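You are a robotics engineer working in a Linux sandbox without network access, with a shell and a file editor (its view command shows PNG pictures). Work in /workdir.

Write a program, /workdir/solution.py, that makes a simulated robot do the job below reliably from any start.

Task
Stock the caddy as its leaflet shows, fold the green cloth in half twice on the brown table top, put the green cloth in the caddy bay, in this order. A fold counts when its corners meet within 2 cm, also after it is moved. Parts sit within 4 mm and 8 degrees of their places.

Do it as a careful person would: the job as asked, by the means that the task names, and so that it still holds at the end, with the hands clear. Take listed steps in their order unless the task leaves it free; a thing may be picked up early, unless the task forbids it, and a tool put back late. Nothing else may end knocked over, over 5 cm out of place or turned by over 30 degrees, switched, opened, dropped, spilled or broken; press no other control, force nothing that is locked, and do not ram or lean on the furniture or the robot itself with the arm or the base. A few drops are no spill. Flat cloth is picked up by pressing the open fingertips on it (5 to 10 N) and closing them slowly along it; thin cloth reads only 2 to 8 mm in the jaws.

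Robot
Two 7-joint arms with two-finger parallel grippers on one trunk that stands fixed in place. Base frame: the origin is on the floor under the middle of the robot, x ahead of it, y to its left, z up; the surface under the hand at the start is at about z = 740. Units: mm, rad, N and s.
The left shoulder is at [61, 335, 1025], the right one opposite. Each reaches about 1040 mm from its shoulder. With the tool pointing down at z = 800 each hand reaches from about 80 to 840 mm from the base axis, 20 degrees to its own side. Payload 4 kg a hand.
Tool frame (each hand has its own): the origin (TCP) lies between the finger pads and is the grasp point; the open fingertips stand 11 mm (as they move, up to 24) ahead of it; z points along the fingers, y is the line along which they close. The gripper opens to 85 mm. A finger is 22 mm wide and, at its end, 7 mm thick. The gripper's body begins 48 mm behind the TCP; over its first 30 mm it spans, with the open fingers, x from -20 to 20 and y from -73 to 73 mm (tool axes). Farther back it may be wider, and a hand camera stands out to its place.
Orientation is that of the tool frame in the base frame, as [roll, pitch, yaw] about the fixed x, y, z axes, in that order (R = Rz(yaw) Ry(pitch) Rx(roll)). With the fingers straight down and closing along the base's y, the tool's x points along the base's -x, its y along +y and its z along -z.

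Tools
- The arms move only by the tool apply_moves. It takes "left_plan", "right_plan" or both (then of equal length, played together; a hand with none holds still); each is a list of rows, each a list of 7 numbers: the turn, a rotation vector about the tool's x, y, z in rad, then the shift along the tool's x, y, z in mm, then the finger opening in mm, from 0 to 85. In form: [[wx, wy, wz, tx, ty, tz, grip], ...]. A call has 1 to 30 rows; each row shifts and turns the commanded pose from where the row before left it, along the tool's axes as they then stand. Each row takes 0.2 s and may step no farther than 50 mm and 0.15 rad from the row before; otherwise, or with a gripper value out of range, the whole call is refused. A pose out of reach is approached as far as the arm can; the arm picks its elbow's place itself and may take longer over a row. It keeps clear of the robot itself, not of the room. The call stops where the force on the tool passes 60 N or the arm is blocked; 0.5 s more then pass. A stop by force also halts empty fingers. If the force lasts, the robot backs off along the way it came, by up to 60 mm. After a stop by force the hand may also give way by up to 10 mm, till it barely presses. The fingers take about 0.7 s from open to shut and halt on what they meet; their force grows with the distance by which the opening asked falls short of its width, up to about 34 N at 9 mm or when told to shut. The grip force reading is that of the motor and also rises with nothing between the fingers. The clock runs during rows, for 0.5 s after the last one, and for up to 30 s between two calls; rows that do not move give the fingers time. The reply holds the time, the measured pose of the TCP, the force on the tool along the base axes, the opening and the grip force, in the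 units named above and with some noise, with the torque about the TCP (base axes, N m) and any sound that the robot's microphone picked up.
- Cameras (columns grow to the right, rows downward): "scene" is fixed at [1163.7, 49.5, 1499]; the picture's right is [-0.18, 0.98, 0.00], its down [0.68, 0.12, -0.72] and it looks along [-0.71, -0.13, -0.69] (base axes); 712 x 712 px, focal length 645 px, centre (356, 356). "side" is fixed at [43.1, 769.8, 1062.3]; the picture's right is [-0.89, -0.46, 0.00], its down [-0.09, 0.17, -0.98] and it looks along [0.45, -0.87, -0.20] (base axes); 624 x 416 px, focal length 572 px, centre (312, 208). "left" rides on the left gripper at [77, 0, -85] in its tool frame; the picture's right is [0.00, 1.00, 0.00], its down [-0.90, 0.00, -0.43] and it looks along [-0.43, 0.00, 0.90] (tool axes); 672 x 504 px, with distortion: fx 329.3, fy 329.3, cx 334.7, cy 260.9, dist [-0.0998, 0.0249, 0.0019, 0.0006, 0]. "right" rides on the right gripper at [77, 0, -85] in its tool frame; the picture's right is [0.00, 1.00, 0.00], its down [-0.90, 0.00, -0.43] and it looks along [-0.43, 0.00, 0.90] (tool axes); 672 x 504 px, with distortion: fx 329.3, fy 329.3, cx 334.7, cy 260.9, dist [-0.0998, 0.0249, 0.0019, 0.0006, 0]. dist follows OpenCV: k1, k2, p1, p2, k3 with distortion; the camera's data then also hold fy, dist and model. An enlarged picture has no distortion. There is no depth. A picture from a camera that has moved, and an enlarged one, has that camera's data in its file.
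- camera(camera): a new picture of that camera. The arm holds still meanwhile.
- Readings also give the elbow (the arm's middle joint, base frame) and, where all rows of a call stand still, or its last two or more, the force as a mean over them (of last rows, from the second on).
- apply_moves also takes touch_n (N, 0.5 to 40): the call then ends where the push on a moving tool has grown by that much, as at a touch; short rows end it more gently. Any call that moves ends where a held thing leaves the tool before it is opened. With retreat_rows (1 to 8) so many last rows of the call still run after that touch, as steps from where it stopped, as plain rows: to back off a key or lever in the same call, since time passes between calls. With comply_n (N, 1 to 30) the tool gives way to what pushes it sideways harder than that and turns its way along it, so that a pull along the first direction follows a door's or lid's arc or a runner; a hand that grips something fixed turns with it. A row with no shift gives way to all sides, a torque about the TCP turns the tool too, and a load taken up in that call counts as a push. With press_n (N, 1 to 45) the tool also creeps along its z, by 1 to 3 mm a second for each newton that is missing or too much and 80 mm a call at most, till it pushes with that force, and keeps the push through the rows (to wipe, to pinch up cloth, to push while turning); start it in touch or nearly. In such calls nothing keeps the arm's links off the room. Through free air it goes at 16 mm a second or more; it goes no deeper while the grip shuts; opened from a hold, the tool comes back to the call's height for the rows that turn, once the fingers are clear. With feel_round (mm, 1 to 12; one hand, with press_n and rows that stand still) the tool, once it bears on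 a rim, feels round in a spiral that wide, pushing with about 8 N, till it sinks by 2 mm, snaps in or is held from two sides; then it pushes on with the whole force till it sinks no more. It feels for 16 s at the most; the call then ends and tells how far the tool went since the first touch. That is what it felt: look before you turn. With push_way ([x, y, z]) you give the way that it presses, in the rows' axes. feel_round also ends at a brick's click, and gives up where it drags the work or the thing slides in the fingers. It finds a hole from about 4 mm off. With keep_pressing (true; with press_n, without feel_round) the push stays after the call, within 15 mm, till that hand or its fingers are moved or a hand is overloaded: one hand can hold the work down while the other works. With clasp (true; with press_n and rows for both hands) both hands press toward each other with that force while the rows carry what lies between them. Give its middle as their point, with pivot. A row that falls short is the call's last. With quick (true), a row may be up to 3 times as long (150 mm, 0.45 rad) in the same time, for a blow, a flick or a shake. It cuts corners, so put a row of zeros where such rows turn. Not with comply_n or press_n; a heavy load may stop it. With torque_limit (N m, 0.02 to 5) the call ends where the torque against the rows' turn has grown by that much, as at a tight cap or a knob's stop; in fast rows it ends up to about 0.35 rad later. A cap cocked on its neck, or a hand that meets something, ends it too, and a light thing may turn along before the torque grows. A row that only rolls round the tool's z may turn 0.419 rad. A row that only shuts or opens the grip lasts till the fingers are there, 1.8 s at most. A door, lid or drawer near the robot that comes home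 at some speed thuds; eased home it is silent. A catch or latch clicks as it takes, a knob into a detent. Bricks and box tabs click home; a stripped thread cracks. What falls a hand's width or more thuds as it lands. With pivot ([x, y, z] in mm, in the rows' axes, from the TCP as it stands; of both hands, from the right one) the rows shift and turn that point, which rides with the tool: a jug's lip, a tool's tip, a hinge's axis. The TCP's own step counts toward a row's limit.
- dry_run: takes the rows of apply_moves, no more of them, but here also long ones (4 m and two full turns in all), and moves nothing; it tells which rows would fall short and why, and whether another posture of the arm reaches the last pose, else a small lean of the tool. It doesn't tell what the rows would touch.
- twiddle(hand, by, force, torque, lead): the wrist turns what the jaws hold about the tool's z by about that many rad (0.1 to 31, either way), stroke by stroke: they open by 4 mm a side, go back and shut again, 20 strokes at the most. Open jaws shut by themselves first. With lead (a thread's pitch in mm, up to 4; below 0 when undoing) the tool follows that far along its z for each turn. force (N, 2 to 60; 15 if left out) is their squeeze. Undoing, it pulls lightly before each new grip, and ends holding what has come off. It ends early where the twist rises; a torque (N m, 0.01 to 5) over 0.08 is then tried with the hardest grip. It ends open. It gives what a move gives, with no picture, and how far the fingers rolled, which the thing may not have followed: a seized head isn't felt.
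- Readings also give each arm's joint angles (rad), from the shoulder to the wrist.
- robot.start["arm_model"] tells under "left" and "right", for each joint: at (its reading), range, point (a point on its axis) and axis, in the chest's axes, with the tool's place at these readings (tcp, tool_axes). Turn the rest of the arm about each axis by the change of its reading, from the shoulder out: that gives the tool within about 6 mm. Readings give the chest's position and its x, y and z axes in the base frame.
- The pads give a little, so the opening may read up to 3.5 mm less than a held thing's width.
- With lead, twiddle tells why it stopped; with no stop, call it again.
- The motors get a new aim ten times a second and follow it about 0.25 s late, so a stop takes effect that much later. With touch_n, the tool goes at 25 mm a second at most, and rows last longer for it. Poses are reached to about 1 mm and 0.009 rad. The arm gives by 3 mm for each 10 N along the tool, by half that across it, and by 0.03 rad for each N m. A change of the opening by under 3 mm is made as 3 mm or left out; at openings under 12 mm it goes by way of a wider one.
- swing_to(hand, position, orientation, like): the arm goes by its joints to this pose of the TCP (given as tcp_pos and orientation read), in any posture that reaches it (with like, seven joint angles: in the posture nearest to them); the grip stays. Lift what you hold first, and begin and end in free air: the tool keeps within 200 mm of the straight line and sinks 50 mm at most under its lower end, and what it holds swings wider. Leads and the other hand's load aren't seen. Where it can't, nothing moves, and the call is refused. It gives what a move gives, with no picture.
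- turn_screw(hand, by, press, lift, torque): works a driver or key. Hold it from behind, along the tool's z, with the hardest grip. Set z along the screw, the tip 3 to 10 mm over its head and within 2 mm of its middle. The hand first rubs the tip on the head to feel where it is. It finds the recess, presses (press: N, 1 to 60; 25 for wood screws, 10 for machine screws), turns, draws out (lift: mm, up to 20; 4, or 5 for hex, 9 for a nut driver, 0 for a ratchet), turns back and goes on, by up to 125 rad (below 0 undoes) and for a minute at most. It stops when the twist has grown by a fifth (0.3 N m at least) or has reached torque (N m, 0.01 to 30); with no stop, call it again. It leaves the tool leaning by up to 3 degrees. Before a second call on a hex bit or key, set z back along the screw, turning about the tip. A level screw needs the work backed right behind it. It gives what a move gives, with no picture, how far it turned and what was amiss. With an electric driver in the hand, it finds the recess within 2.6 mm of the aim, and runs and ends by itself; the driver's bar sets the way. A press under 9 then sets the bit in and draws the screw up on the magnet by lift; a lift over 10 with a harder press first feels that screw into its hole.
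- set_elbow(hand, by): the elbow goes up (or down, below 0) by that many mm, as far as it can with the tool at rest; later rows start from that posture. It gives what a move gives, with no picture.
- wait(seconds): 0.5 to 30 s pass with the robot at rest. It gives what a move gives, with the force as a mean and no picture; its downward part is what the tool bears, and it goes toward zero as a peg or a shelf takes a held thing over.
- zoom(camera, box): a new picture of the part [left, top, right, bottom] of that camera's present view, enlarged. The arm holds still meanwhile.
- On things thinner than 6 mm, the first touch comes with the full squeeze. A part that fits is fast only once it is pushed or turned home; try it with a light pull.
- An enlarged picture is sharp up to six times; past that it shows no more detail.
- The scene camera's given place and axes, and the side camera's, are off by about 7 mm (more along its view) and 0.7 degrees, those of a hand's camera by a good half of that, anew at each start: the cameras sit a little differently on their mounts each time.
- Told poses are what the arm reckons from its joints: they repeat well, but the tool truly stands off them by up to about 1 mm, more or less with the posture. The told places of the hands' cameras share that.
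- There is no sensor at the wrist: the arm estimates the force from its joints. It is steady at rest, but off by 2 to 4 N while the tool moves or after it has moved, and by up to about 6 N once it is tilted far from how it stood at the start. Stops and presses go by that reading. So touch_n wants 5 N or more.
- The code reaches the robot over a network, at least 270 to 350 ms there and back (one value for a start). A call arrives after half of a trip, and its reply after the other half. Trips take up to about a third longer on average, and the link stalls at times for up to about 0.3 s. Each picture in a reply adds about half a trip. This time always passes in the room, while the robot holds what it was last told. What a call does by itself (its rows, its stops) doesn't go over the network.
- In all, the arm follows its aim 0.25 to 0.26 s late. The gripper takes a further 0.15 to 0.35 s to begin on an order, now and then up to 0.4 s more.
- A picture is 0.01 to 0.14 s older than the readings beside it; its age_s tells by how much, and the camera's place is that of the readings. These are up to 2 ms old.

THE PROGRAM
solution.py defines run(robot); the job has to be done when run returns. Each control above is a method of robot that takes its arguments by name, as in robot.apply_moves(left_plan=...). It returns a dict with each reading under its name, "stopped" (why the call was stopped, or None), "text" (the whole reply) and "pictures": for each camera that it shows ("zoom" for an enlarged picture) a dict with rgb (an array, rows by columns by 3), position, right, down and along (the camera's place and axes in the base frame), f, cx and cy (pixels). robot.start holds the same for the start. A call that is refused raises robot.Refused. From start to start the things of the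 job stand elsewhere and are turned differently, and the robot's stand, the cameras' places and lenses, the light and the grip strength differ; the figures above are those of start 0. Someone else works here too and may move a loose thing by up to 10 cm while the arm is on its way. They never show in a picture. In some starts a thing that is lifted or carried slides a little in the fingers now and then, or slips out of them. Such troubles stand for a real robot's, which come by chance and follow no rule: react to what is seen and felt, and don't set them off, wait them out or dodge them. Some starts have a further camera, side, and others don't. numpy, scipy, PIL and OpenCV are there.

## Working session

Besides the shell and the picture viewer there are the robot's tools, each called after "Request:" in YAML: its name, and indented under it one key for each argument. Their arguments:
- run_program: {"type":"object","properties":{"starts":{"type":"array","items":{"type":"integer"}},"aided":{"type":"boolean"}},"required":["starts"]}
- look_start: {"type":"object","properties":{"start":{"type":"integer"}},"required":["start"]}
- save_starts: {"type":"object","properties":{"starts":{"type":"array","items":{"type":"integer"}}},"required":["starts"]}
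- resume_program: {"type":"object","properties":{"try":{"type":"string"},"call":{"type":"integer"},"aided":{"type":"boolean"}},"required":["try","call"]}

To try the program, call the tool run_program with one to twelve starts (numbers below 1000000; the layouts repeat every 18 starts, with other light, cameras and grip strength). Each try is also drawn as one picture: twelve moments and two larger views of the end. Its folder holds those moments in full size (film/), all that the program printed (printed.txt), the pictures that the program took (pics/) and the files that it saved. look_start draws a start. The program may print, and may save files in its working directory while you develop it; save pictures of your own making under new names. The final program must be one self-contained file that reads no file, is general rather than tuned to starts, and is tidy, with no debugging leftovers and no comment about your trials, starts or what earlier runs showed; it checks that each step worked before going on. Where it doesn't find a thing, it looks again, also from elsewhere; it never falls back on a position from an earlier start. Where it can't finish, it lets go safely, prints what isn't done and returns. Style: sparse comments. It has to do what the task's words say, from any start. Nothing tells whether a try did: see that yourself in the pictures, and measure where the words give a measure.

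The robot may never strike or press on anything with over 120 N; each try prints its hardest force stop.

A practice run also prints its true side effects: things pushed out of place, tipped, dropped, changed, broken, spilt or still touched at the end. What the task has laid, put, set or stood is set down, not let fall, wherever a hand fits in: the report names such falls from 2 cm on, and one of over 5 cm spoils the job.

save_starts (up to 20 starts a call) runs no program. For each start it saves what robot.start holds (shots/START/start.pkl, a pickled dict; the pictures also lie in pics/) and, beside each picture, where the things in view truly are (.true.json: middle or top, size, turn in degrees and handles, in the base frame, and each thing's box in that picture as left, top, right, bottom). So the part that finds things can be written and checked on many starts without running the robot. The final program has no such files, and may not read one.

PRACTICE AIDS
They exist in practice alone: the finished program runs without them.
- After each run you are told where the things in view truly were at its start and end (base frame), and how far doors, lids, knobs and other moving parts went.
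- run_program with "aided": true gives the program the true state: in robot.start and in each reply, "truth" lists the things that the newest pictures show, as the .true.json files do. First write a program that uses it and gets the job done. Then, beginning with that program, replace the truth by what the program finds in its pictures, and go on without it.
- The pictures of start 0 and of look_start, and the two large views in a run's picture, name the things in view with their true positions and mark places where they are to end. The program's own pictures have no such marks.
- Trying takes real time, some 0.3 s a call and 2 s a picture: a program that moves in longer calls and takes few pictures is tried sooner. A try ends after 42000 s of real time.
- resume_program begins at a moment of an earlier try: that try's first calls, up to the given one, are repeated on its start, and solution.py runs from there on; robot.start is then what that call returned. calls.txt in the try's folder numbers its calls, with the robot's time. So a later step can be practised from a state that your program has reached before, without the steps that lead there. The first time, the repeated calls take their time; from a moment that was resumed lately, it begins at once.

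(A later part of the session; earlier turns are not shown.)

```bash
cd /workdir && cat src/g_fold.py && cat src/e_arm.py
```

```text
# ---------------------------------------------------------------- folding

class Folding:
    """Folds the cloth with its free edges toward the table's front edge, and stows it.

    `away` and `left` are the table's axes; `origin` lies on the front edge, in line with the caddy's left side."""

    def __init__(self, rig, caddy):
        self.rig, self.caddy = rig, caddy
        self.origin, self.away, self.left, self.turn = None, X, Y, 0.0

    def point(self, away, left, z):
        return at(self.origin + away * self.away + left * self.left, z)

    def own(self, points):
        return (points - self.origin) @ rotation(self.turn * Z)

    def pinch(self, arms, opening, force=7, still=None, drop=0):
        """Presses the open fingertips on the cloth and closes them along it.

        The finger toward `still` stays put; the other, already lower by `drop`, keeps that much lower."""
        self.rig.play({arm: [[0] * 6 + [opening]] * 3 for arm in arms}, press_n=force)
        widths = [*np.linspace(opening, 12, int((opening - 12) / 6) + 2), 0]
        plans = {}
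        for arm in arms:
            side = 0 if still is None else np.sign(arm.axes[:, 1] @ still)
            plans[arm] = []
            for a, b in zip(widths, widths[1:]):
                turn = side * drop * (1 / (max(a, 12) + 7) - 1 / (max(b, 12) + 7)) * X
                shift = [0, side * a / 2, tip_reach(a) - 0.01] - rotation(turn) @ [0, side * b / 2, tip_reach(b)]
                plans[arm].append([*turn, *shift, b])
            plans[arm] += [[0] * 7] * 3
        self.rig.play(plans, press_n=force)
        for a in arms: note('pinch', a.name, a.position, 'F', a.read('contact_force'), 'w', a.width, a.read('finger_force'))  #dev
        self.rig.play({arm: [[0, 0, 0, 0, 0, -force, 0]] for arm in arms})
        for a in arms: note('  eased', a.position, a.read('contact_force'))  #dev

    def note_edge(self, point, normal):
        self.away, self.left, self.turn = normal, np.cross(Z, normal), angle_of(normal)
        corners = [self.caddy.point(*np.multiply(Caddy.HALF, s), 0) for s in product((-1, 1), repeat=2)]
        self.origin = at(point, 0) + self.left * max((corner - point) @ self.left for corner in corners)

    def survey(self, place):
        """Pictures of the flat cloth from three sides set the left camera's mount. Gives a Sheet and the corners."""
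        arm = self.rig.left
        for _ in range(4):
            view = arm.look_at(place, np.pi, 470)
            seen = spot_cloth([view])
            seen = spot_cloth(self.rig.fixed_views()) if seen is None else seen
            if seen is None or dist(seen, place) > 45:
                place = place + 120 * Y if seen is None else seen
                continue
            sheet = Sheet(view, seen)
            views = [arm.look_at(sheet.centre, sheet.turn() + k * np.pi / 2, 470) for k in (1, 3)]
            corners = calibrate_on_cloth([sheet] + [Sheet(v, seen) for v in views], arm.mount)
            note('cloth', corners is not None and (corners - true_corners(self.rig))[:, :2].ravel(), arm.mount * [1, 1, 1, 57, 57, 57])  #dev
            edge = front_edge([view, *views], seen)
            if corners is not None and edge:
                self.note_edge(*edge)
                return Sheet(view, seen), corners
        raise Failed('the cloth was not found lying flat')

    def first_fold(self, sheet, corners, inside=0, slant=0.17):
        """Both hands pinch the middle line, lift it till the halves hang together and lay them away from the robot."""
        rig, left, right = self.rig, self.rig.left, self.rig.right
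        across, sides = unit(corners[2:].mean(0) - corners[:2].mean(0)), {left: 1, right: -1}
        grips = {arm: sheet.edge(corners.mean(0), s * across) - 32 * s * across for arm, s in sides.items()}
        crease, half, turn = self.point(137 + inside, 250 - 137 * slant, 0), dist(*grips.values()) / 2, self.turn - slant
        inward, along = heading(turn), heading(turn + np.pi / 2)
        out = next((out for out in np.arange(0, 0.6, 0.1) if right.reaches(at(grips[right], 800), -np.pi / 2, -out * across)
                    and right.reaches(at(crease - half * along, 800), -np.pi / 2, 0.25 * inward - out * along)), 0.6)
        outs = {left: 0, right: -out}
        note('plan', out, crease)  #dev
        for arm in sides:
            lean = outs[arm] * across
            arm.fly(arm.pulled_in(at(grips[arm], 860) + 100 * lean, lean), angle_of(-across), lean, grip=45)
        if not all(sheet.unmoved(arm.look(), grips[arm]) for arm in sides):
            raise Mishap('the cloth is not where it was')
        rig.go({arm: [dict(tip=at(grips[arm], z + 11 * abs(outs[arm]))) for z in (770, 745)] for arm in sides})
        self.pinch(sides, 45)
        rig.go({arm: [dict(by=28 * Z)] for arm in sides}, step=25)

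        def lay(short, z):
            return {arm: dict(tip=at(crease - short * inward + s * (half - 11 * abs(outs[arm])) * along, z),
                              yaw=turn - np.pi / 2, lean=outs[arm] * along + 0.25 * inward)
                    for arm, s in sides.items()}

        path = [lay(*p) for p in ((215, 900), (215, 890), (170, 868), (135, 852), (66, 793), (0, 744))]
        rig.go({arm: [poses[arm] for poses in path] for arm in sides}, step=20)
        rig.go({arm: [dict(grip=25)] for arm in sides})
        rig.go({arm: [dict(by=35 * Z + 12 * inward), dict(by=60 * Z - 25 * inward)] for arm in sides}, step=35)
        gaps(rig, 'fold1')  #dev
        right.park()
        return crease - 61 * inward

    def measure(self, arm, place, height):
        """The folded cloth's outline and corners, from above."""
        for _ in range(3):
            sheet = Sheet(arm.look_at(place, self.turn + np.pi, height), place, TABLE + 4)
            corners = sheet.corners(self.turn)
            if np.isfinite(corners).all():
                return sheet, corners
            place, height = sheet.centre, height + 40
        raise Mishap('the cloth is partly hidden')

    def edgewise(self, turn, pitch, skew, roll=0):
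        """Axes of a hand that points along `turn` and down by `pitch`, with one finger over the other."""
        return (rotation(turn * Z) @ rotation(pitch * Y) @ rotation(-roll * X) @ rotation(skew * Z)
                @ rotation(-np.pi / 2 * Y) @ attitude(-np.pi / 2))

    def clamp(self, side, turn, skew):
        """The right hand shuts on what stands out over the table's edge there. Gives the fingertips' place."""
        arm, axes = self.rig.right, self.edgewise(turn, 0.45, skew)
        tip = self.point(-1 - 11 * abs(axes[:, 0] @ self.away), side, 745.5)
        arm.fly(at(tip - 30 * self.away, CRUISE), turn - np.pi / 2, grip=60)
        back = tip - 50 * axes[:, 2]
        arm.go(dict(tip=back + 40 * Z, axes=self.edgewise(turn, 0.85, skew)), dict(tip=back, axes=axes))
        arm.look()  #dev
        arm.go(dict(tip=tip - 5 * axes[:, 2]), step=15)
        arm.go(dict(grip=30), dict(grip=18), dict(grip=0), rest=4)
        note('  jaws', arm.width, arm.read('finger_force'), arm.read('contact_force'), arm.position + 24 * arm.axes[:, 2] - tip, arm.read('joint angles'), self.own(true_corners(self.rig))[:, :2].ravel(), self.own(tip))  #dev
        gaps(self.rig, 'clamped'); arm.look()  #dev
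        return tip

    def second_fold(self, place, helped=True, back=108, inset=41):
        """The right hand holds the strip's two right corners, the left its end, and they turn it over onto the left end."""
        rig, left, right = self.rig, self.rig.left, self.rig.right
        left.go(dict(grip=85))
        sheet, corners = self.measure(left, place, 320)
        note('strip', sheet.area, (corners - true_corners(self.rig)[[0, 0, 2, 2]])[:, :2].ravel())  #dev
        across, middle = unit(corners[3] - corners[0]), (corners[0] + corners[3]) / 2
        inward, skew = np.cross(across, Z), -0.42
        held = sheet.edge(middle + back * inward, -across) + inset * across
        start, turn = held - (inset + 21) / 2 * across, angle_of(inward)
        left.fly(at(start + 60 * inward, 930), turn + np.pi, grip=inset + 21)
        tip = self.clamp(self.own(corners[0])[1] + 24, turn, skew)
        if helped:
            left.go(dict(to=at(start, 830)), dict(tip=at(start, 749), lean=-0.04 * across))
            self.pinch([left], inset + 21, 10, across)
            gaps(rig, 'pinched')  #dev
        arc = ((-0.9, 27, -0.05), (-0.55, 82, 0), (-0.15, 118, 0), (0.15, 118, 0.24), (0.6, 75, 0.48), (0.92, 27, 0.6),
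               (1, 14, 0.6))
        reaches = {left: (middle - held) @ across, right: (middle - tip) @ across}
        paths = {left: [dict(tip=at(held + (1 + s) * reaches[left] * across, 743 + z), lean=tilt * across) for s, z, tilt in arc],
                 right: [dict(tip=at(tip + (1 + s) * reaches[right] * across, 745 + 1.12 * z),
                              axes=self.edgewise(turn, 0.45, skew, roll))
                         for (s, z, _), roll in zip(arc, (0.25, 0.9, 1.5, 2.0, 2.6, 3.0, np.pi))]}
        if not helped:
            del paths[left]
        rig.go({arm: path[:4] for arm, path in paths.items()}, step=20)
        gaps(rig, 'top'); peek(rig, at(middle + 70 * inward, 790), 220)  #dev
        rig.go({arm: path[4:] for arm, path in paths.items()}, step=20)
        gaps(rig, 'down')  #dev
        if helped:
            left.go(dict(grip=20))
            left.go(dict(by=35 * across + 15 * Z), dict(by=10 * across + 100 * Z), step=15)
            gaps(rig, 'leftoff')  #dev
        right.look()  #dev
        right.go(dict(grip=16, by=2 * Z), rest=2)
        right.go(dict(by=-38 * right.axes[:, 2]), step=10)
        gaps(rig, 'fold2'); right.look()  #dev
        up = self.point(-50, self.own(middle)[1] + 60, 880)
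        right.go(dict(by=60 * Z - 15 * self.away), *[dict(tip=up, axes=self.edgewise(turn, 0.45 + 0.2 * k, 0, np.pi * (1 - k / 4))) for k in (1, 2, 3, 4)])
        right.park()
        left.go(dict(grip=85))
        return corners[3] + 76 * inward - 91 * across

    def slide(self, place, how, overhang=29):
        """Brings the pile's free edges out over the table's edge."""
        arm = self.rig.left
        sheet, corners = self.measure(arm, place, 300)
        note('pile', sheet.area, self.own(corners)[:, :2].ravel())  #dev
        turn = self.turn + wrap(sheet.turn() - self.turn, np.pi / 2)
        inward, along = heading(turn), heading(turn + np.pi / 2)
        way = self.own(corners[3] - 30 * along)[0] + overhang
        if way < 6:
            return sheet.centre
        pivot = sheet.edge(sheet.centre, -inward)
        turning, shift = rotation((self.turn - turn) * Z), -(self.own(pivot)[0] + overhang) * self.away
        if how == 0:
            start = np.mean([sheet.edge(sheet.centre + s * 46 * along, inward) for s in (-1, 1)], 0) + 11 * inward
        else:
            start = pivot + 46 * inward
        end = pivot + shift + turning @ (start - pivot)
        lead = 14 * inward * (how == 0)
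        arm.fly(at(start + lead, 830), turn + np.pi, grip=85)
        arm.go(dict(tip=at(start + lead, 744 if how == 0 else 752)))
        force = (3, 4, 8)[how]
        self.rig.play({arm: [[0] * 6 + [85]] * 3}, press_n=force)
        z = arm.position[2]
        note('  slide', how, way, shift, 'z', z, arm.read('contact_force'))  #dev
        gaps(self.rig, 'pressed')  #dev
        arm.go(dict(to=at(start, z)), dict(to=at(end, z), yaw=self.turn + np.pi), step=6, turn=0.03, press_n=force)
        note('  slid', arm.position - at(end, z), arm.read('contact_force'))  #dev
        self.rig.play({arm: [[0, 0, 0, 0, 0, -force, 85]]})
        arm.go(dict(by=lead + 3 * Z), dict(by=60 * Z), step=20)
        gaps(self.rig, 'pushed')  #dev
        return sheet.centre + shift

    def stow(self, place, inset=30, lay=0):
        """The right hand takes all four corners, lets the pile hang, turns it along the bay and lays it in."""
        rig, arm = self.rig, self.rig.right
        sheet = Sheet(arm.look_at(place - 40 * self.away, self.turn - np.pi / 2, 280), place, TABLE + 4)
        side = self.own(sheet.edge(self.point(15, self.own(sheet.centre)[1], TABLE + 4), self.left))[1] - inset
        aside, length = 91 - inset, 127
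        note('  pile', sheet.area, self.own(sheet.centre), 'overhang', self.own(sheet.edge(self.point(50, side, 744), -self.away))[0])  #dev
        skew = np.arcsin(max(self.point(0, side, 0)[1] - 170, (self.caddy.bay[0] + aside - 650), 0) / 334)
        self.clamp(side, self.turn, skew)

        def hold(tip, tilt, turn=self.turn):
            return dict(tip=tip, axes=self.edgewise(turn, np.pi / 2 - tilt, skew))

        arm.go(*[hold(self.point(length * (1 - np.cos(a)) * 0.9, side, 746 + (length + 5) * np.sin(a)), min(1.65 - a, 1.1))
                 for a in np.linspace(0.2, 1.5, 6)], step=20)
        along = wrap(self.caddy.pose[2], np.pi)
        across = heading(along + np.pi / 2)

        def over_bay(left, z, tilt, share=1):
            return hold(self.caddy.bay + share * aside * heading(along) + left * across + z * Z, tilt, along - np.pi / 2)

        top = 215
        start, entry = self.point(0.85 * length, side, 746 + top), over_bay(170, top, 0.1, 0.3)['tip']
        arm.go(hold(start, 0.1), step=20, rest=3)
        gaps(rig, 'hung')  #dev
        arm.go(*[hold(start + s * (entry - start), 0.1, self.turn + s * (along - np.pi / 2 - self.turn)) for s in (0.33, 0.67, 1)],
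               step=25, turn=0.1, rest=3)
        spy = rig.left.pulled_in(at(entry + 330 * self.left - 60 * self.away, 900), 0.8 * self.left)  #dev
        rig.left.fly(spy, -np.pi / 2, 0.8 * self.left); rig.left.look(); rig.left.park()  #dev
        arm.go(over_bay((-55, -122)[lay], top, 0.1, 0.3), step=25, rest=3)
        gaps(rig, 'over'); note('  own', ((true_corners(rig) - self.caddy.bay) @ rotation(along * Z)).ravel(), arm.width)  #dev
        end = (length - 80, 14, 0.55)
        path = (((-55, 165, 0.1, 0.3), (-80, 150, 0.1, 0.3), (-70, 125, 0.2, 0.5), (-50, 108, 0.3, 0.7),
                 (-15, 85, 0.45, 0.9), (22, 53, 0.55), end),
                ((-122, 160, 0.1, 0.3), (-90, 125, 0.25, 0.5), (-50, 95, 0.45, 0.7), (0, 63, 0.55, 0.9), (53, 32, 0.55), end))[lay]
        arm.go(*[over_bay(*p) for p in path], step=15)
        gaps(rig, 'laid'); note('  force', arm.read('contact_force'))  #dev
        arm.go(dict(grip=22), rest=2)
        arm.go(dict(by=-35 * arm.axes[:, 2]), dict(by=10 * across + 70 * Z), step=12)
        gaps(rig, 'bay')  #dev
# ---------------------------------------------------------------- the arms

DOWN = np.diag([-1.0, 1.0, -1.0])
LEVEL = np.zeros(3)
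CRUISE = 895.0


def attitude(yaw, lean=LEVEL):
    """Tool axes: fingers down, turned by yaw, then tipped so that the hand's body leans along `lean` (rad)."""
    return rotation(np.cross(Z, lean)) @ rotation(yaw * Z) @ DOWN


def yaw_and_lean(axes):
    flat = at(-axes[:, 2], 0)
    lean = flat / max(np.linalg.norm(flat), 1e-9) * np.arctan2(np.linalg.norm(flat), -axes[2, 2])
    return angle_of((rotation(-np.cross(Z, lean)) @ axes @ DOWN)[:, 0]), lean


class Arm:
    """One arm. A pose is [x, y, z, yaw, lean (3), grip]; waypoints are dicts that change some of it."""
    WRIST, REACH = 310.0, 716.0

    def __init__(self, rig, name):
        self.rig, self.name = rig, name
        self.model = rig.robot.start['arm_model'][name]
        self.chest = np.array(rig.reading['chest position'], float)
        self.shoulder = self.joints(self.model['at'])[2][1] + self.chest
        self.home = np.array([380, np.sign(self.shoulder[1]) * 480, 1020])
        self.mount, self.grip = np.zeros(6), 85.0

    def read(self, key):
        return np.array(self.rig.reading[f'{self.name}_{key}'], float)

    @property
    def position(self):
        return self.read('tcp_pos')

    @property
    def axes(self):
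        return Rotation.from_euler('xyz', self.read('orientation')).as_matrix()

    @property
    def width(self):
        return float(self.read('grip_width'))

    def to_wrist(self, position, lean=LEVEL):
        return position - self.WRIST * attitude(0, lean)[:, 2] - self.shoulder

    def roll(self, position, yaw, lean=LEVEL):
        """The yaw counted from the arm's own plane. The last joint cannot pass 0."""
        return (yaw - angle_of(self.to_wrist(position, lean))) % (2 * np.pi)

    def reaches(self, position, yaw, lean=LEVEL):
        return (np.linalg.norm(self.to_wrist(position, lean)) < self.REACH
                and 0.5 < self.roll(position, yaw, lean) < 2 * np.pi - 0.5)

    def pulled_in(self, position, lean=LEVEL):
        """The nearest place at this height that is well within reach."""
        wrist = self.to_wrist(position, lean)
        room = np.sqrt((self.REACH - 10) ** 2 - wrist[2] ** 2)
        return position - unit(at(wrist, 0)) * max(0, np.hypot(*wrist[:2]) - room)

    def pose(self):
        yaw, lean = yaw_and_lean(self.axes)
        return self.changed(np.r_[self.position, yaw, lean, self.grip], dict(yaw=yaw))

    def changed(self, pose, waypoint):
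        """A `yaw` is reached the way round that the last joint allows, `axes` the shortest way."""
        yaw, lean, grip = waypoint.get('yaw', pose[3]), waypoint.get('lean', pose[4:7]), waypoint.get('grip', pose[7])
        if 'axes' in waypoint:
            yaw, lean = yaw_and_lean(waypoint['axes'])
        position = np.array(waypoint.get('to', pose[:3]), float) + waypoint.get('by', 0)
        if 'tip' in waypoint:
            position = waypoint['tip'] - attitude(yaw, lean)[:, 2] * tip_reach(grip)
        position[2] = waypoint.get('z', position[2])
        if 'yaw' in waypoint:
            return np.r_[position, angle_of(self.to_wrist(position, lean)) + self.roll(position, yaw, lean), lean, grip]
        return np.r_[position, pose[3] + wrap(yaw - pose[3]), lean, grip]

    def go(self, *waypoints, **options):
        return self.rig.go({self: waypoints}, **options)

    def joints(self, angles):
        """Tool place and axes, and the joints' points and axes, from the chest."""
        turn, shift, points, axes = np.eye(3), np.zeros(3), [], []
        for point, axis, change in zip(self.model['point'], self.model['axis'], np.subtract(angles, self.model['at'])):
            point, axis = np.array(point), unit(np.array(axis))
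            points.append(turn @ point + shift)
            axes.append(turn @ axis)
            step = rotation(axis * change)
            shift, turn = turn @ (point - step @ point) + shift, turn @ step
        return (turn @ self.model['tcp'] + shift, turn @ np.array(self.model['tool_axes']).T,
                np.array(points), np.array(axes))

    def swing(self, position):
        """Goes there with the elbow straight up, the posture that `roll` and `reaches` reckon with."""
        goal = attitude(np.pi + np.sign(self.read('joint angles')[6]) * np.pi / 2)
        angles = np.array([np.sign(self.model['axis'][0][2]) * angle_of(self.to_wrist(position)), 0.7, 0, 1.4, 0, 1, 0])
        for _ in range(80):
            tcp, tool, points, axes = self.joints(angles)
            miss = np.r_[(position - self.chest - tcp) / 300, Rotation.from_matrix(goal @ tool.T).as_rotvec()]
            jacobian = np.r_[np.cross(axes, tcp - points).T / 300, axes.T] * [1, 1, 0, 1, 1, 1, 1]
            step = jacobian.T @ np.linalg.solve(jacobian @ jacobian.T + 1e-3 * np.eye(6), miss)
            angles += step / max(1, abs(step).max() / 0.4)
        self.rig.call('swing_to', hand=self.name, position=position.tolist(), like=wrap(angles).tolist(),
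                      orientation=Rotation.from_matrix(goal).as_euler('xyz').tolist())

    def look(self):
        picture = self.rig.robot.camera(camera=self.name)['pictures'][self.name]
        keep(self, picture)  #dev
        return View(picture, self.mount, self.width)

    def vantage(self, target, yaw, height):
        """Where the TCP goes for the camera to see the target from that high, clear of the fingers."""
        return self.pulled_in(at(target, TABLE + height - 85) + heading(yaw) * (77 - 0.2 * height))

    def fly(self, position, yaw, lean=LEVEL, **more):
        """Goes there over everything that stands on the table."""
        here, height = self.pose(), max(position[2], CRUISE)
        self.go(dict(to=self.pulled_in(at(here, max(here[2], CRUISE)), here[4:7])),
                dict(to=self.pulled_in(at(position, height), lean), yaw=yaw, lean=lean, **more), dict(to=position))

    def look_at(self, target, yaw, height):
        position = self.vantage(target, yaw, height)
        roll = self.roll(position, yaw)
        self.fly(position, yaw + np.clip(roll, 0.55, 2 * np.pi - 0.55) - roll)
        return self.look()

    def park(self):
        self.fly(self.home, np.pi, grip=85)


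class Rig:
    def __init__(self, robot):
        self.robot, self.reading = robot, robot.start
        self.left, self.right = Arm(self, 'left'), Arm(self, 'right')

    def start_views(self):
        mounts = {arm.name: arm.mount for arm in (self.left, self.right)}
        return [View(picture, mounts.get(name), 85 if name in mounts else None)
                for name, picture in self.robot.start['pictures'].items()]

    def fixed_views(self):
        """New pictures of the cameras that stand in the room."""
        return [View(self.robot.camera(camera=name)['pictures'][name])
                for name in self.robot.start['pictures'] if name not in HANDS]

    def call(self, control, **arguments):
        try:
            self.reading = getattr(self.robot, control)(**arguments)
        except self.robot.Refused as refusal:
            raise Failed(f'{control} was refused: {refusal}') from None
        if self.reading['stopped']: note('STOP', self.reading['stopped'])  #dev
        return self.reading['stopped']

    def play(self, plans, **options):
        for arm, rows in plans.items():
            arm.grip = rows[-1][6]
        return self.call('apply_moves', **{f'{arm.name}_plan': np.array(rows, float).tolist()
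                                           for arm, rows in plans.items()}, **options)

    def go(self, paths, step=45, turn=0.14, rest=0, **options):
        """Moves the arms together through their waypoints. With touch_n, tells whether a touch ended it."""
        poses = {arm: [arm.pose()] for arm in paths}
        for waypoints in zip(*paths.values()):
            legs = {arm: (poses[arm][-1], arm.changed(poses[arm][-1], w)) for arm, w in zip(paths, waypoints)}
            count = int(max(max(np.linalg.norm((b - a)[:3]) / step, np.linalg.norm((b - a)[3:7]) / turn)
                            for a, b in legs.values())) + 1
            for arm, (a, b) in legs.items():
                poses[arm] += [np.r_[p[:7], b[7]] for p in np.linspace(a, b, count + 1)[1:]]
        rows = {}
        for arm, path in poses.items():
            path += path[-1:] * rest
            frames = [attitude(p[3], p[4:7]) for p in path]
            rows[arm] = [[*Rotation.from_matrix(f.T @ g).as_rotvec(), *f.T @ (q - p)[:3], q[7]]
                         for p, q, f, g in zip(path, path[1:], frames, frames[1:])]
        for first in range(0, len(path) - 1, 30):
            stopped = self.play({arm: rows[arm][first:first + 30] for arm in rows}, **options)
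            if stopped and 'touch_n' in options:
                return True
            if stopped:
                raise Mishap(f'a move was stopped: {stopped}')
            for arm, path in poses.items():
                goal = path[min(first + 30, len(path) - 1)]
                turned = Rotation.from_matrix(arm.axes.T @ attitude(goal[3], goal[4:7])).magnitude()
                if np.linalg.norm(arm.position - goal[:3]) > 15 or turned > 0.1:
                    note('SHORT', goal, self.reading['text'])  #dev
                    raise Mishap(f'the {arm.name} hand fell short of a pose')
        return False
```

```bash
cd /workdir && cat src/a_head.py src/b_view.py src/d_sheet.py && cat dev/shim.py && cat dev/lg.py
```

```text
"""Stocks the caddy, folds the green cloth twice and lays it in the caddy's bay."""
from itertools import product

import cv2
import numpy as np
from scipy.ndimage import maximum_filter1d
from scipy.optimize import least_squares
from scipy.spatial.transform import Rotation

X, Y, Z = np.eye(3)
TABLE = 740.0
HANDS = ('left', 'right')


class Failed(Exception):
    """The job cannot go on."""


class Mishap(Failed):
    """A step went wrong, and may be tried again."""


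def at(p, z):
    return np.array([p[0], p[1], z], float)


def unit(v):
    return v / np.linalg.norm(v)


def dist(p, q):
    return float(np.hypot(p[0] - q[0], p[1] - q[1]))


def heading(angle):
    return np.array([np.cos(angle), np.sin(angle), 0.0])


def angle_of(v):
    return float(np.arctan2(v[1], v[0]))


def wrap(angle, period=2 * np.pi):
    return (angle + period / 2) % period - period / 2


def rotation(vector):
    return cv2.Rodrigues(np.array(vector, float))[0]


def ring(n):
    a = np.arange(n) * 2 * np.pi / n
    return np.c_[np.cos(a), np.sin(a), 0 * a]


def tip_reach(grip):
    """How far the fingertips stand ahead of the TCP at this opening."""
    return float(np.interp(grip, [0, 15, 30, 40, 50, 55, 71, 85], [24, 23.9, 23.3, 22.1, 20.6, 19.8, 15.8, 11]))


# ---------------------------------------------------------------- pictures

# Colours, told by log(red / green), log(blue / green) and the log of the brightness against the picture's median.
TONES = {
    'red': lambda a, b, light: (a + b > 0.24) & (a > 0.4),
    'yellow': lambda a, b, light: (2 * a + b < -0.08) & (a > -0.08) & (b < -0.22),
    'grey': lambda a, b, light: (b - a > -0.3) & (b - a < 0.2) & (b > -0.2) & (a > -0.13) & (light < 0.05),
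    'blue': lambda a, b, light: (b - a > 0.27) & (b > 0.08),
    'green': lambda a, b, light: (a < -0.04) & (a + b < -0.17),
}
CONTRASTS = {'red': (1, -1.75, 0.75), 'yellow': (-0.6, 1.5, -1), 'grey': (-1, 0, 1), 'blue': (-1, 0, 1)}
MOUNT_SPREAD = np.array([3, 3, 7, 0.005, 0.005, 0.005])


class View:
    """A picture with its camera. `mount` is the camera's shift and turn from its told place."""

    def __init__(self, picture, mount=None, grip=None):
        self.rgb = picture['rgb'].astype(np.float32)
        self.told = np.array(picture['position'], float)
        self.axes = np.array([picture['right'], picture['down'], picture['along']], float).T
        self.focal = np.array([picture['f'], picture.get('fy', picture['f'])], float)
        self.centre = np.array([picture['cx'], picture['cy']], float)
        self.lens = np.array(picture.get('dist', np.zeros(5)), float)
        self.mount = np.zeros(6) if mount is None else mount
        self.clear = np.pad(np.ones(np.subtract(self.rgb.shape[:2], 4), bool), 2)
        if grip is not None:
            self.clear &= ~self.fingers(grip)
        r, g, b = np.log(cv2.GaussianBlur(self.rgb, (0, 0), 0.8) + 4).transpose(2, 0, 1)
        self.hues, self.shades, self.tones = (r - g, b - g, g - np.median(g)), 40 * np.log(self.rgb + 10), {}

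    def pose(self, mount=None):
        mount = self.mount if mount is None else mount
        return self.told + self.axes @ mount[:3], self.axes @ rotation(mount[3:])

    @property
    def eye(self):
        return self.pose()[0]

    def local(self, points):
        eye, axes = self.pose()
        return (np.asarray(points, float) - eye) @ axes

    def project(self, points):
        d = self.local(points)
        depth = np.maximum(d[..., 2], 1.0)
        x, y = d[..., 0] / depth, d[..., 1] / depth
        k1, k2, p1, p2, k3 = self.lens
        r = np.minimum(x * x + y * y, 3.0)
        x, y = x * k + 2 * p1 * x * y + p2 * (r + 2 * x * x), y * k + p1 * (r + 2 * y * y) + 2 * p2 * x * y
        return np.stack([x, y], -1) * self.focal + self.centre

    def ray(self, pixel):
        """The point one unit ahead of the camera, in its frame, that this pixel shows."""
        matrix = np.array([[self.focal[0], 0, self.centre[0]], [0, self.focal[1], self.centre[1]], [0, 0, 1]])
        return np.append(cv2.undistortPoints(np.array([[pixel]], float), matrix, self.lens), 1.0)

    def sample(self, points, image=None):
        """The picture's values at a two-dimensional array of points."""
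        uv = np.clip(self.project(points) - 0.5, -9, 9999).astype(np.float32)
        return cv2.remap(self.rgb if image is None else image, uv, None, cv2.INTER_LINEAR,
                         borderMode=cv2.BORDER_REPLICATE)

    def fingers(self, grip):
        """Mask of the pixels in which a hand camera sees the fingers, with some margin."""
        v, u = np.indices(self.rgb.shape[:2])
        right, down = (u - self.centre[0]) / self.focal[0], (v - self.centre[1]) / self.focal[1]
        right, down = (1 - self.lens[0] * (right ** 2 + down ** 2)) * np.array([right, down])
        inward, mask = np.maximum(0.902 * down + 0.431, 1e-6), False
        for gap in (64, 77, 90):
            y, z = abs(right) * gap / inward, (0.902 - 0.431 * down) * gap / inward - 85
            outer = grip / 2 + np.interp(z, [-45, -38, -10, 10], [70, 44, 30, 19])
            mask = mask | (z < tip_reach(grip) + 3) & (y > grip / 2 - 4) & (y < outer)
        return mask

    def shows(self, points):
        """Which points lie in the picture and not behind the hand's own fingers."""
        uv = np.clip(np.nan_to_num(self.project(points)), 0, np.subtract(self.clear.shape[::-1], 1)).astype(int)
        return self.clear[uv[..., 1], uv[..., 0]]

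    def hull(self, points):
        return cv2.convexHull(self.project(points).astype(np.float32))

    def hidden(self, points, covers):
        """Which points fall within the picture of one of these convex bodies, each given by points."""
        hulls = [self.hull(cover) for cover in covers]
        return np.array([any(cv2.pointPolygonTest(hull, tuple(pixel), False) > 0 for hull in hulls)
                         for pixel in self.project(points)])

    def lift(self, local, z, mount=None):
        """Where the rays through points in the camera's frame meet the height z."""
        eye, axes = self.pose(mount)
        rays = local @ axes.T
        return eye + rays * ((z - eye[2]) / rays[..., 2])[..., None]

    def tone(self, name):
        """Mask of the pixels that have the named colour."""
        if name not in self.tones:
            self.tones[name] = TONES[name](*self.hues).astype(np.float32)
        return self.tones[name]

    def contrast(self, name):
        """A grey picture in which the named colour is bright against what surrounds it."""
        return self.rgb @ np.array(CONTRASTS[name], np.float32)

    def edges(self, points, normals, image, reach, least):
        """Finds along each normal where a grey `image` falls, or a colour one changes, most steeply.

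        Gives the hits and which of them are sound."""
        def fall(a, b):
            return a - b if image.ndim == 2 else np.linalg.norm(a - b, axis=-1)

        steps = np.linspace(-reach, reach, 41)
        line = points[:, None] + steps[:, None] * normals[:, None]
        values = cv2.GaussianBlur(self.sample(line, image), (9, 1), 1.6)
        slope = fall(values[:, :-2], values[:, 2:])
        best = np.clip(np.argmax(slope, 1), 1, 37)
        rows = np.arange(len(points))
        before, peak, after = (slope[rows, best + k] for k in (-1, 0, 1))
        nudge = np.clip((after - before) / (2 * np.maximum(2 * peak - before - after, 1e-6)), -1, 1)
        hits = points + ((best + nudge - 19) * reach / 20)[:, None] * normals
        drop = fall(values[rows, np.maximum(best - 7, 0)], values[rows, np.minimum(best + 9, 40)])
        return hits, (drop > least) & (best > 1) & (best < 37) & self.shows(hits)


def grid(low, high, pitch, z):
    """Points of a level grid, indexed [x, y]."""
    x, y = np.meshgrid(np.arange(low[0], high[0], pitch), np.arange(low[1], high[1], pitch), indexing='ij')
    return np.stack([x, y, np.full(x.shape, float(z))], -1)


# ---------------------------------------------------------------- the cloth

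CLOTH = np.array([305.0, 365.0])


def disc(radius):
    return cv2.getStructuringElement(cv2.MORPH_ELLIPSE, (2 * radius + 1,) * 2)


def largest(mask):
    """The mask's largest patch, without holes."""
    contours = cv2.findContours(mask.astype(np.uint8), cv2.RETR_EXTERNAL, cv2.CHAIN_APPROX_NONE)[0]
    patch = np.zeros(mask.shape, np.uint8)
    return cv2.drawContours(patch, [max(contours, key=cv2.contourArea)], -1, 1, -1) if contours else patch


def spot_cloth(views):
    """The middle of the green that the pictures show on the table, or None."""
    cells = grid((280, -600), (1000, 750), 4, TABLE)
    green = sum(v.sample(cells, v.tone('green')) * v.shows(cells) for v in views) > 0.5
    patch = cells[largest(cv2.morphologyEx(green.astype(np.uint8), cv2.MORPH_CLOSE, disc(2))) > 0]
    return patch.mean(0) if len(patch) > 300 else None


class Sheet:
    """The cloth's outline in one picture, laid on the height z: a point for each square millimetre."""

    def __init__(self, view, around, z=TABLE + 1.5):
        cells = grid(around - 380, around + 380, 1, z)
        shown = view.shows(cells)
        green = (view.sample(cells, view.tone('green')) > 0.5) & shown
        green = largest(cv2.morphologyEx(cv2.morphologyEx(green.astype(np.uint8), cv2.MORPH_CLOSE, disc(5)),
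                                         cv2.MORPH_OPEN, disc(2)))
        if green.sum() < 3000:
            raise Failed('the cloth is not in view')
        # A pale stripe may run along the edge; it is less red than the table.
        red, near = view.sample(cells, view.hues[0]), cv2.dilate(green, disc(6)) > 0
        table = np.percentile(red[(cv2.dilate(green, disc(14)) > 0) & ~near & shown], 70)
        pale = (red < table - 0.17) & (view.sample(cells, view.hues[1]) < 0.05) & near & shown
        self.view, self.cells, self.mask = view, cells, largest(pale | (green > 0))
        self.points = cells[self.mask > 0]
        self.centre, self.area = self.points.mean(0), len(self.points)

    def edge(self, origin, way):
        """Where the line from the origin along `way` leaves the cloth."""
        offsets = self.points - origin
        along = (offsets @ way)[abs(offsets @ np.cross(Z, way)) < 8]
        if len(along) < 200:
            raise Failed('the cloth lies oddly')
        return origin + way * (np.sort(along)[-48:].mean() + 1.5)

    def unmoved(self, view, near):
        """Whether a later picture shows the outline still in its place round that point."""
        close = (np.linalg.norm((self.cells - near)[..., :2], axis=-1) < 170) & view.shows(self.cells)
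        green = view.sample(self.cells, view.tone('green'))
        inner, outer = (change(self.mask, disc(8)) != change(self.mask, disc(20)) for change in (cv2.erode, cv2.dilate))
        note('  unmoved', (inner & close).sum(), green[inner & close].mean(), green[outer & close].mean())  #dev
        return green[inner & close].sum() > 0.8 * (inner & close).sum() > 400 and green[outer & close].mean() < 0.1

    def turn(self):
        """The direction of the sides that run most nearly away from the robot."""
        return wrap(np.radians(cv2.minAreaRect(self.points[:, :2].astype(np.float32))[2]), np.pi / 2)

    def corners(self, turn):
        """Near right, far right, far left and near left; NaN for one that is hidden."""
        found = []
        for way in (heading(turn + np.pi / 4 * k) for k in (-3, -1, 1, 3)):
            corner = self.points[np.argpartition(self.points @ way, -100)[-100:]].mean(0) + 6 * way
            found.append(corner if self.view.shows(corner + 9 * ring(8)).all() else np.full(3, np.nan))
        return np.array(found)


def sound_corners(corners):
    """The flat cloth's corners, with one that is hidden or rucked up rebuilt from the rest. None if they don't fit."""
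    sides = np.roll(corners, -1, 0) - corners
    misfit = np.nan_to_num(abs(np.linalg.norm(sides, axis=1) - np.tile(CLOTH, 2)), nan=99)
    if np.all(misfit < 9):
        return corners
    loose = [k for k in range(4) if misfit[k - 3] < 9 and misfit[k - 2] < 9]
    if not loose:
        return None
    k, corners = min(loose, key=lambda k: abs(sides[k - 3] @ sides[k - 2])), corners.copy()
    corners[k] = corners[k - 1] + corners[k - 3] - corners[k - 2]
    return corners


def calibrate_on_cloth(sheets, mount):
    """Sets the camera's `mount` so that its pictures of the flat cloth agree. Gives the corners, or None."""
    turn = sheets[0].turn()
    rays = [s.view.local(s.corners(turn)) for s in sheets]

    def lifted(x):
        seen = np.array([s.view.lift(r, TABLE + 1.5, x) for s, r in zip(sheets, rays)])
        return seen, np.nansum(seen, 0) / np.where(np.isfinite(seen).any(0), np.isfinite(seen).sum(0), np.nan)

    def misses(x):
        seen, corners = lifted(x)
        sides = np.linalg.norm(corners - np.roll(corners, -1, 0), axis=1) - np.tile(CLOTH, 2)
        return np.nan_to_num(np.r_[(seen - corners)[..., :2].ravel(), sides, x / MOUNT_SPREAD * 0.7])

    x = least_squares(misses, mount, loss='soft_l1', x_scale=MOUNT_SPREAD).x
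    fit = least_squares(misses, x, loss='cauchy', x_scale=MOUNT_SPREAD)
    seen, corners = lifted(fit.x)
    if (np.linalg.norm(seen - corners, axis=-1) < 3).sum() < 8:
        return None
    mount[:] = fit.x
    return sound_corners(corners)



def front_edge(views, cloth):
    """The table's edge between the cloth and the robot, a line that all views show: a point on it, and its normal."""
    best = (0, None, None)
    for turn in np.arange(-0.12, 0.121, 0.006):
        cells = at(cloth, 0) + grid((-380, -200), (-100, 200), 1, TABLE)[:, ::5] @ rotation(turn * Z).T
        scores = []
        for view in views:
            shades, shown = view.sample(cells, view.shades), view.shows(cells)
            brown = (view.sample(cells, view.hues[0]) > 0.08)[4:] & shown[4:] & shown[:-4]
            change = np.minimum(np.linalg.norm(shades[4:] - shades[:-4], axis=-1), 20)
            scores.append((change * brown).mean(1))
        score = np.prod(scores, 0)
        k = np.argmax(score)
        if score[k] > best[0]:
            near = slice(max(k - 4, 0), k + 5)
            best = (score[k], np.average(cells[2:-2, 40][near], 0, score[near]), heading(turn))
    note('  edge', round(best[0] ** (1 / 3), 1), best[1], best[2] * 57)  #dev
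    return best[1:] if best[0] > 5 ** len(views) else None

# ---- dev shim
import builtins, time, pickle
np.set_printoptions(precision=1, suppress=True, linewidth=200)
LOG = open('log.txt', 'w'); T0 = time.time(); KEPT = []; _TR = {}
def note(*a): builtins.print(*a, file=LOG, flush=True)
def TRUTH(rig):
    for t in rig.reading.get('truth') or []: _TR[t['name']] = t
    return _TR
def keep(arm, picture):
    KEPT.append(dict(hand=arm.name, pic={k: v for k, v in picture.items() if k != 'rgb'}, mount=arm.mount.copy(), width=arm.width,
                     pos=arm.position, axes=arm.axes, time=arm.rig.reading['time_s'], truth={k: v for k, v in TRUTH(arm.rig).items() if 'mailer' not in k}))
    pickle.dump(KEPT, open('kept.pkl', 'wb'))
def told(rig, part, foot, tag):
    t = TRUTH(rig).get(part.name)
    if t: note('  ', tag, part.name[:6], 'pic', len(KEPT) - 1, 'err', None if foot is None else foot + part.axis * part.height / 2 - t['centre'], 'tilt', t.get('tilt'), 't', rig.reading['time_s'])
LAY={0: [440, 133, 1047], 1: [513, 178, 1006], 2: [452, 84, 1089], 3: [518, 167, 1016], 4: [451, 91, 1085], 5: [507, 197, 997], 6: [376, 18, 991], 7: [498, 218, 982], 8: [450, 91, 1073], 9: [456, 56, 983], 10: [453, 77, 1071], 11: [376, -6, 1084], 12: [534, 100, 1018], 13: [375, 29, 1032], 14: [512, 181, 1012], 15: [432, 159, 1090], 16: [453, 82, 1039], 17: [376, 10, 1022]}
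def layout(robot):
    p=np.array(robot.start['left_tcp_pos']); return min(LAY,key=lambda k:np.linalg.norm(p-LAY[k]))
def true_corners(rig): return np.array(TRUTH(rig)['green cloth']['own_corners'])
def gaps(rig, tag):
    if 'green cloth' not in TRUTH(rig): return note(tag, 't', rig.reading['time_s'])
    C = true_corners(rig); t = TRUTH(rig)['green cloth']
    note(tag, C.astype(int).tolist(), np.array([np.linalg.norm(C[i]-C[j]) for i, j in [(0,1),(3,2),(0,3),(1,2),(0,2),(1,3)]]).round().astype(int), t['top_z'], t['lies_open'], 't', rig.reading['time_s'], 'wall', round(time.time()-T0))
def peek(rig, P, half=170, cam='scene'):
    pic = rig.robot.start['pictures'].get(cam)
    if pic is None: return
    v = View(pic); u = v.project(P); k = half * v.focal[0] / v.local(P)[2]; H, W = pic['rgb'].shape[:2]
    box = [int(max(0, u[0]-k)), int(max(0, u[1]-k)), int(min(W, u[0]+k)), int(min(H, u[1]+k))]
    if box[2] - box[0] > 20 and box[3] - box[1] > 20: rig.robot.zoom(camera=cam, box=box)
CAD = {0:(570,-308),1:(617,-214),2:(559,-338),3:(586,-272),4:(513,-364),5:(610,-221),6:(521,-358),7:(538,-224),8:(556,-333),9:(604,-321),10:(553,-318),11:(550,-361),12:(587,-319),13:(600,-366),14:(668,-265),15:(571,-253),16:(568,-298),17:(545,-367)}
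def layout(rig): return min(CAD, key=lambda k: dist(CAD[k], TRUTH(rig)['blue caddy']['centre']))
import sys,glob,re,ast,numpy as np
# compact log view: corner 0 absolute, the others relative to it when close; max gap
tags=sys.argv[2].split(',') if len(sys.argv)>2 else None
for r in sorted(glob.glob(f'runs/{sys.argv[1]}*'),key=lambda s:int(s.split('start')[1])):
    if len(sys.argv)>3 and r.split('start')[1] not in sys.argv[3].split(','): continue
    L=open(r+'/log.txt').read().splitlines()
    print('==',r.split('start')[1],*[l[4:] for l in L if l.startswith('VAR')],'w:',*[l.split(' w ')[1].split()[0] for l in L if l.startswith('pinch ')])
    for l in L:
        m=re.match(r'(\w+) (\[\[.*\]\]) \[(.*?)\] (\S+) (\S+)',l)
        if m and (not tags or m[1] in tags):
            C=np.array(ast.literal_eval(m[2])); G=list(map(int,m[3].split()))
            if m[1]=='fold1': print('  fold1',*(C[1]-C[0])[:2],'/',*(C[2]-C[3])[:2]); continue
            z=C[:,2].min(); C[:,2]-=z; C[:,:2]-=np.median(C[:,:2],0).astype(int)
            print('  ',m[1],' '.join(','.join(map(str,c if c[2]>6 else c[:2])) for c in C),'|',max(G),max(round(np.linalg.norm((a-b)[:2])) for a in C for b in C))
        elif l.startswith('ERR'): print('  ',l[:70])
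```

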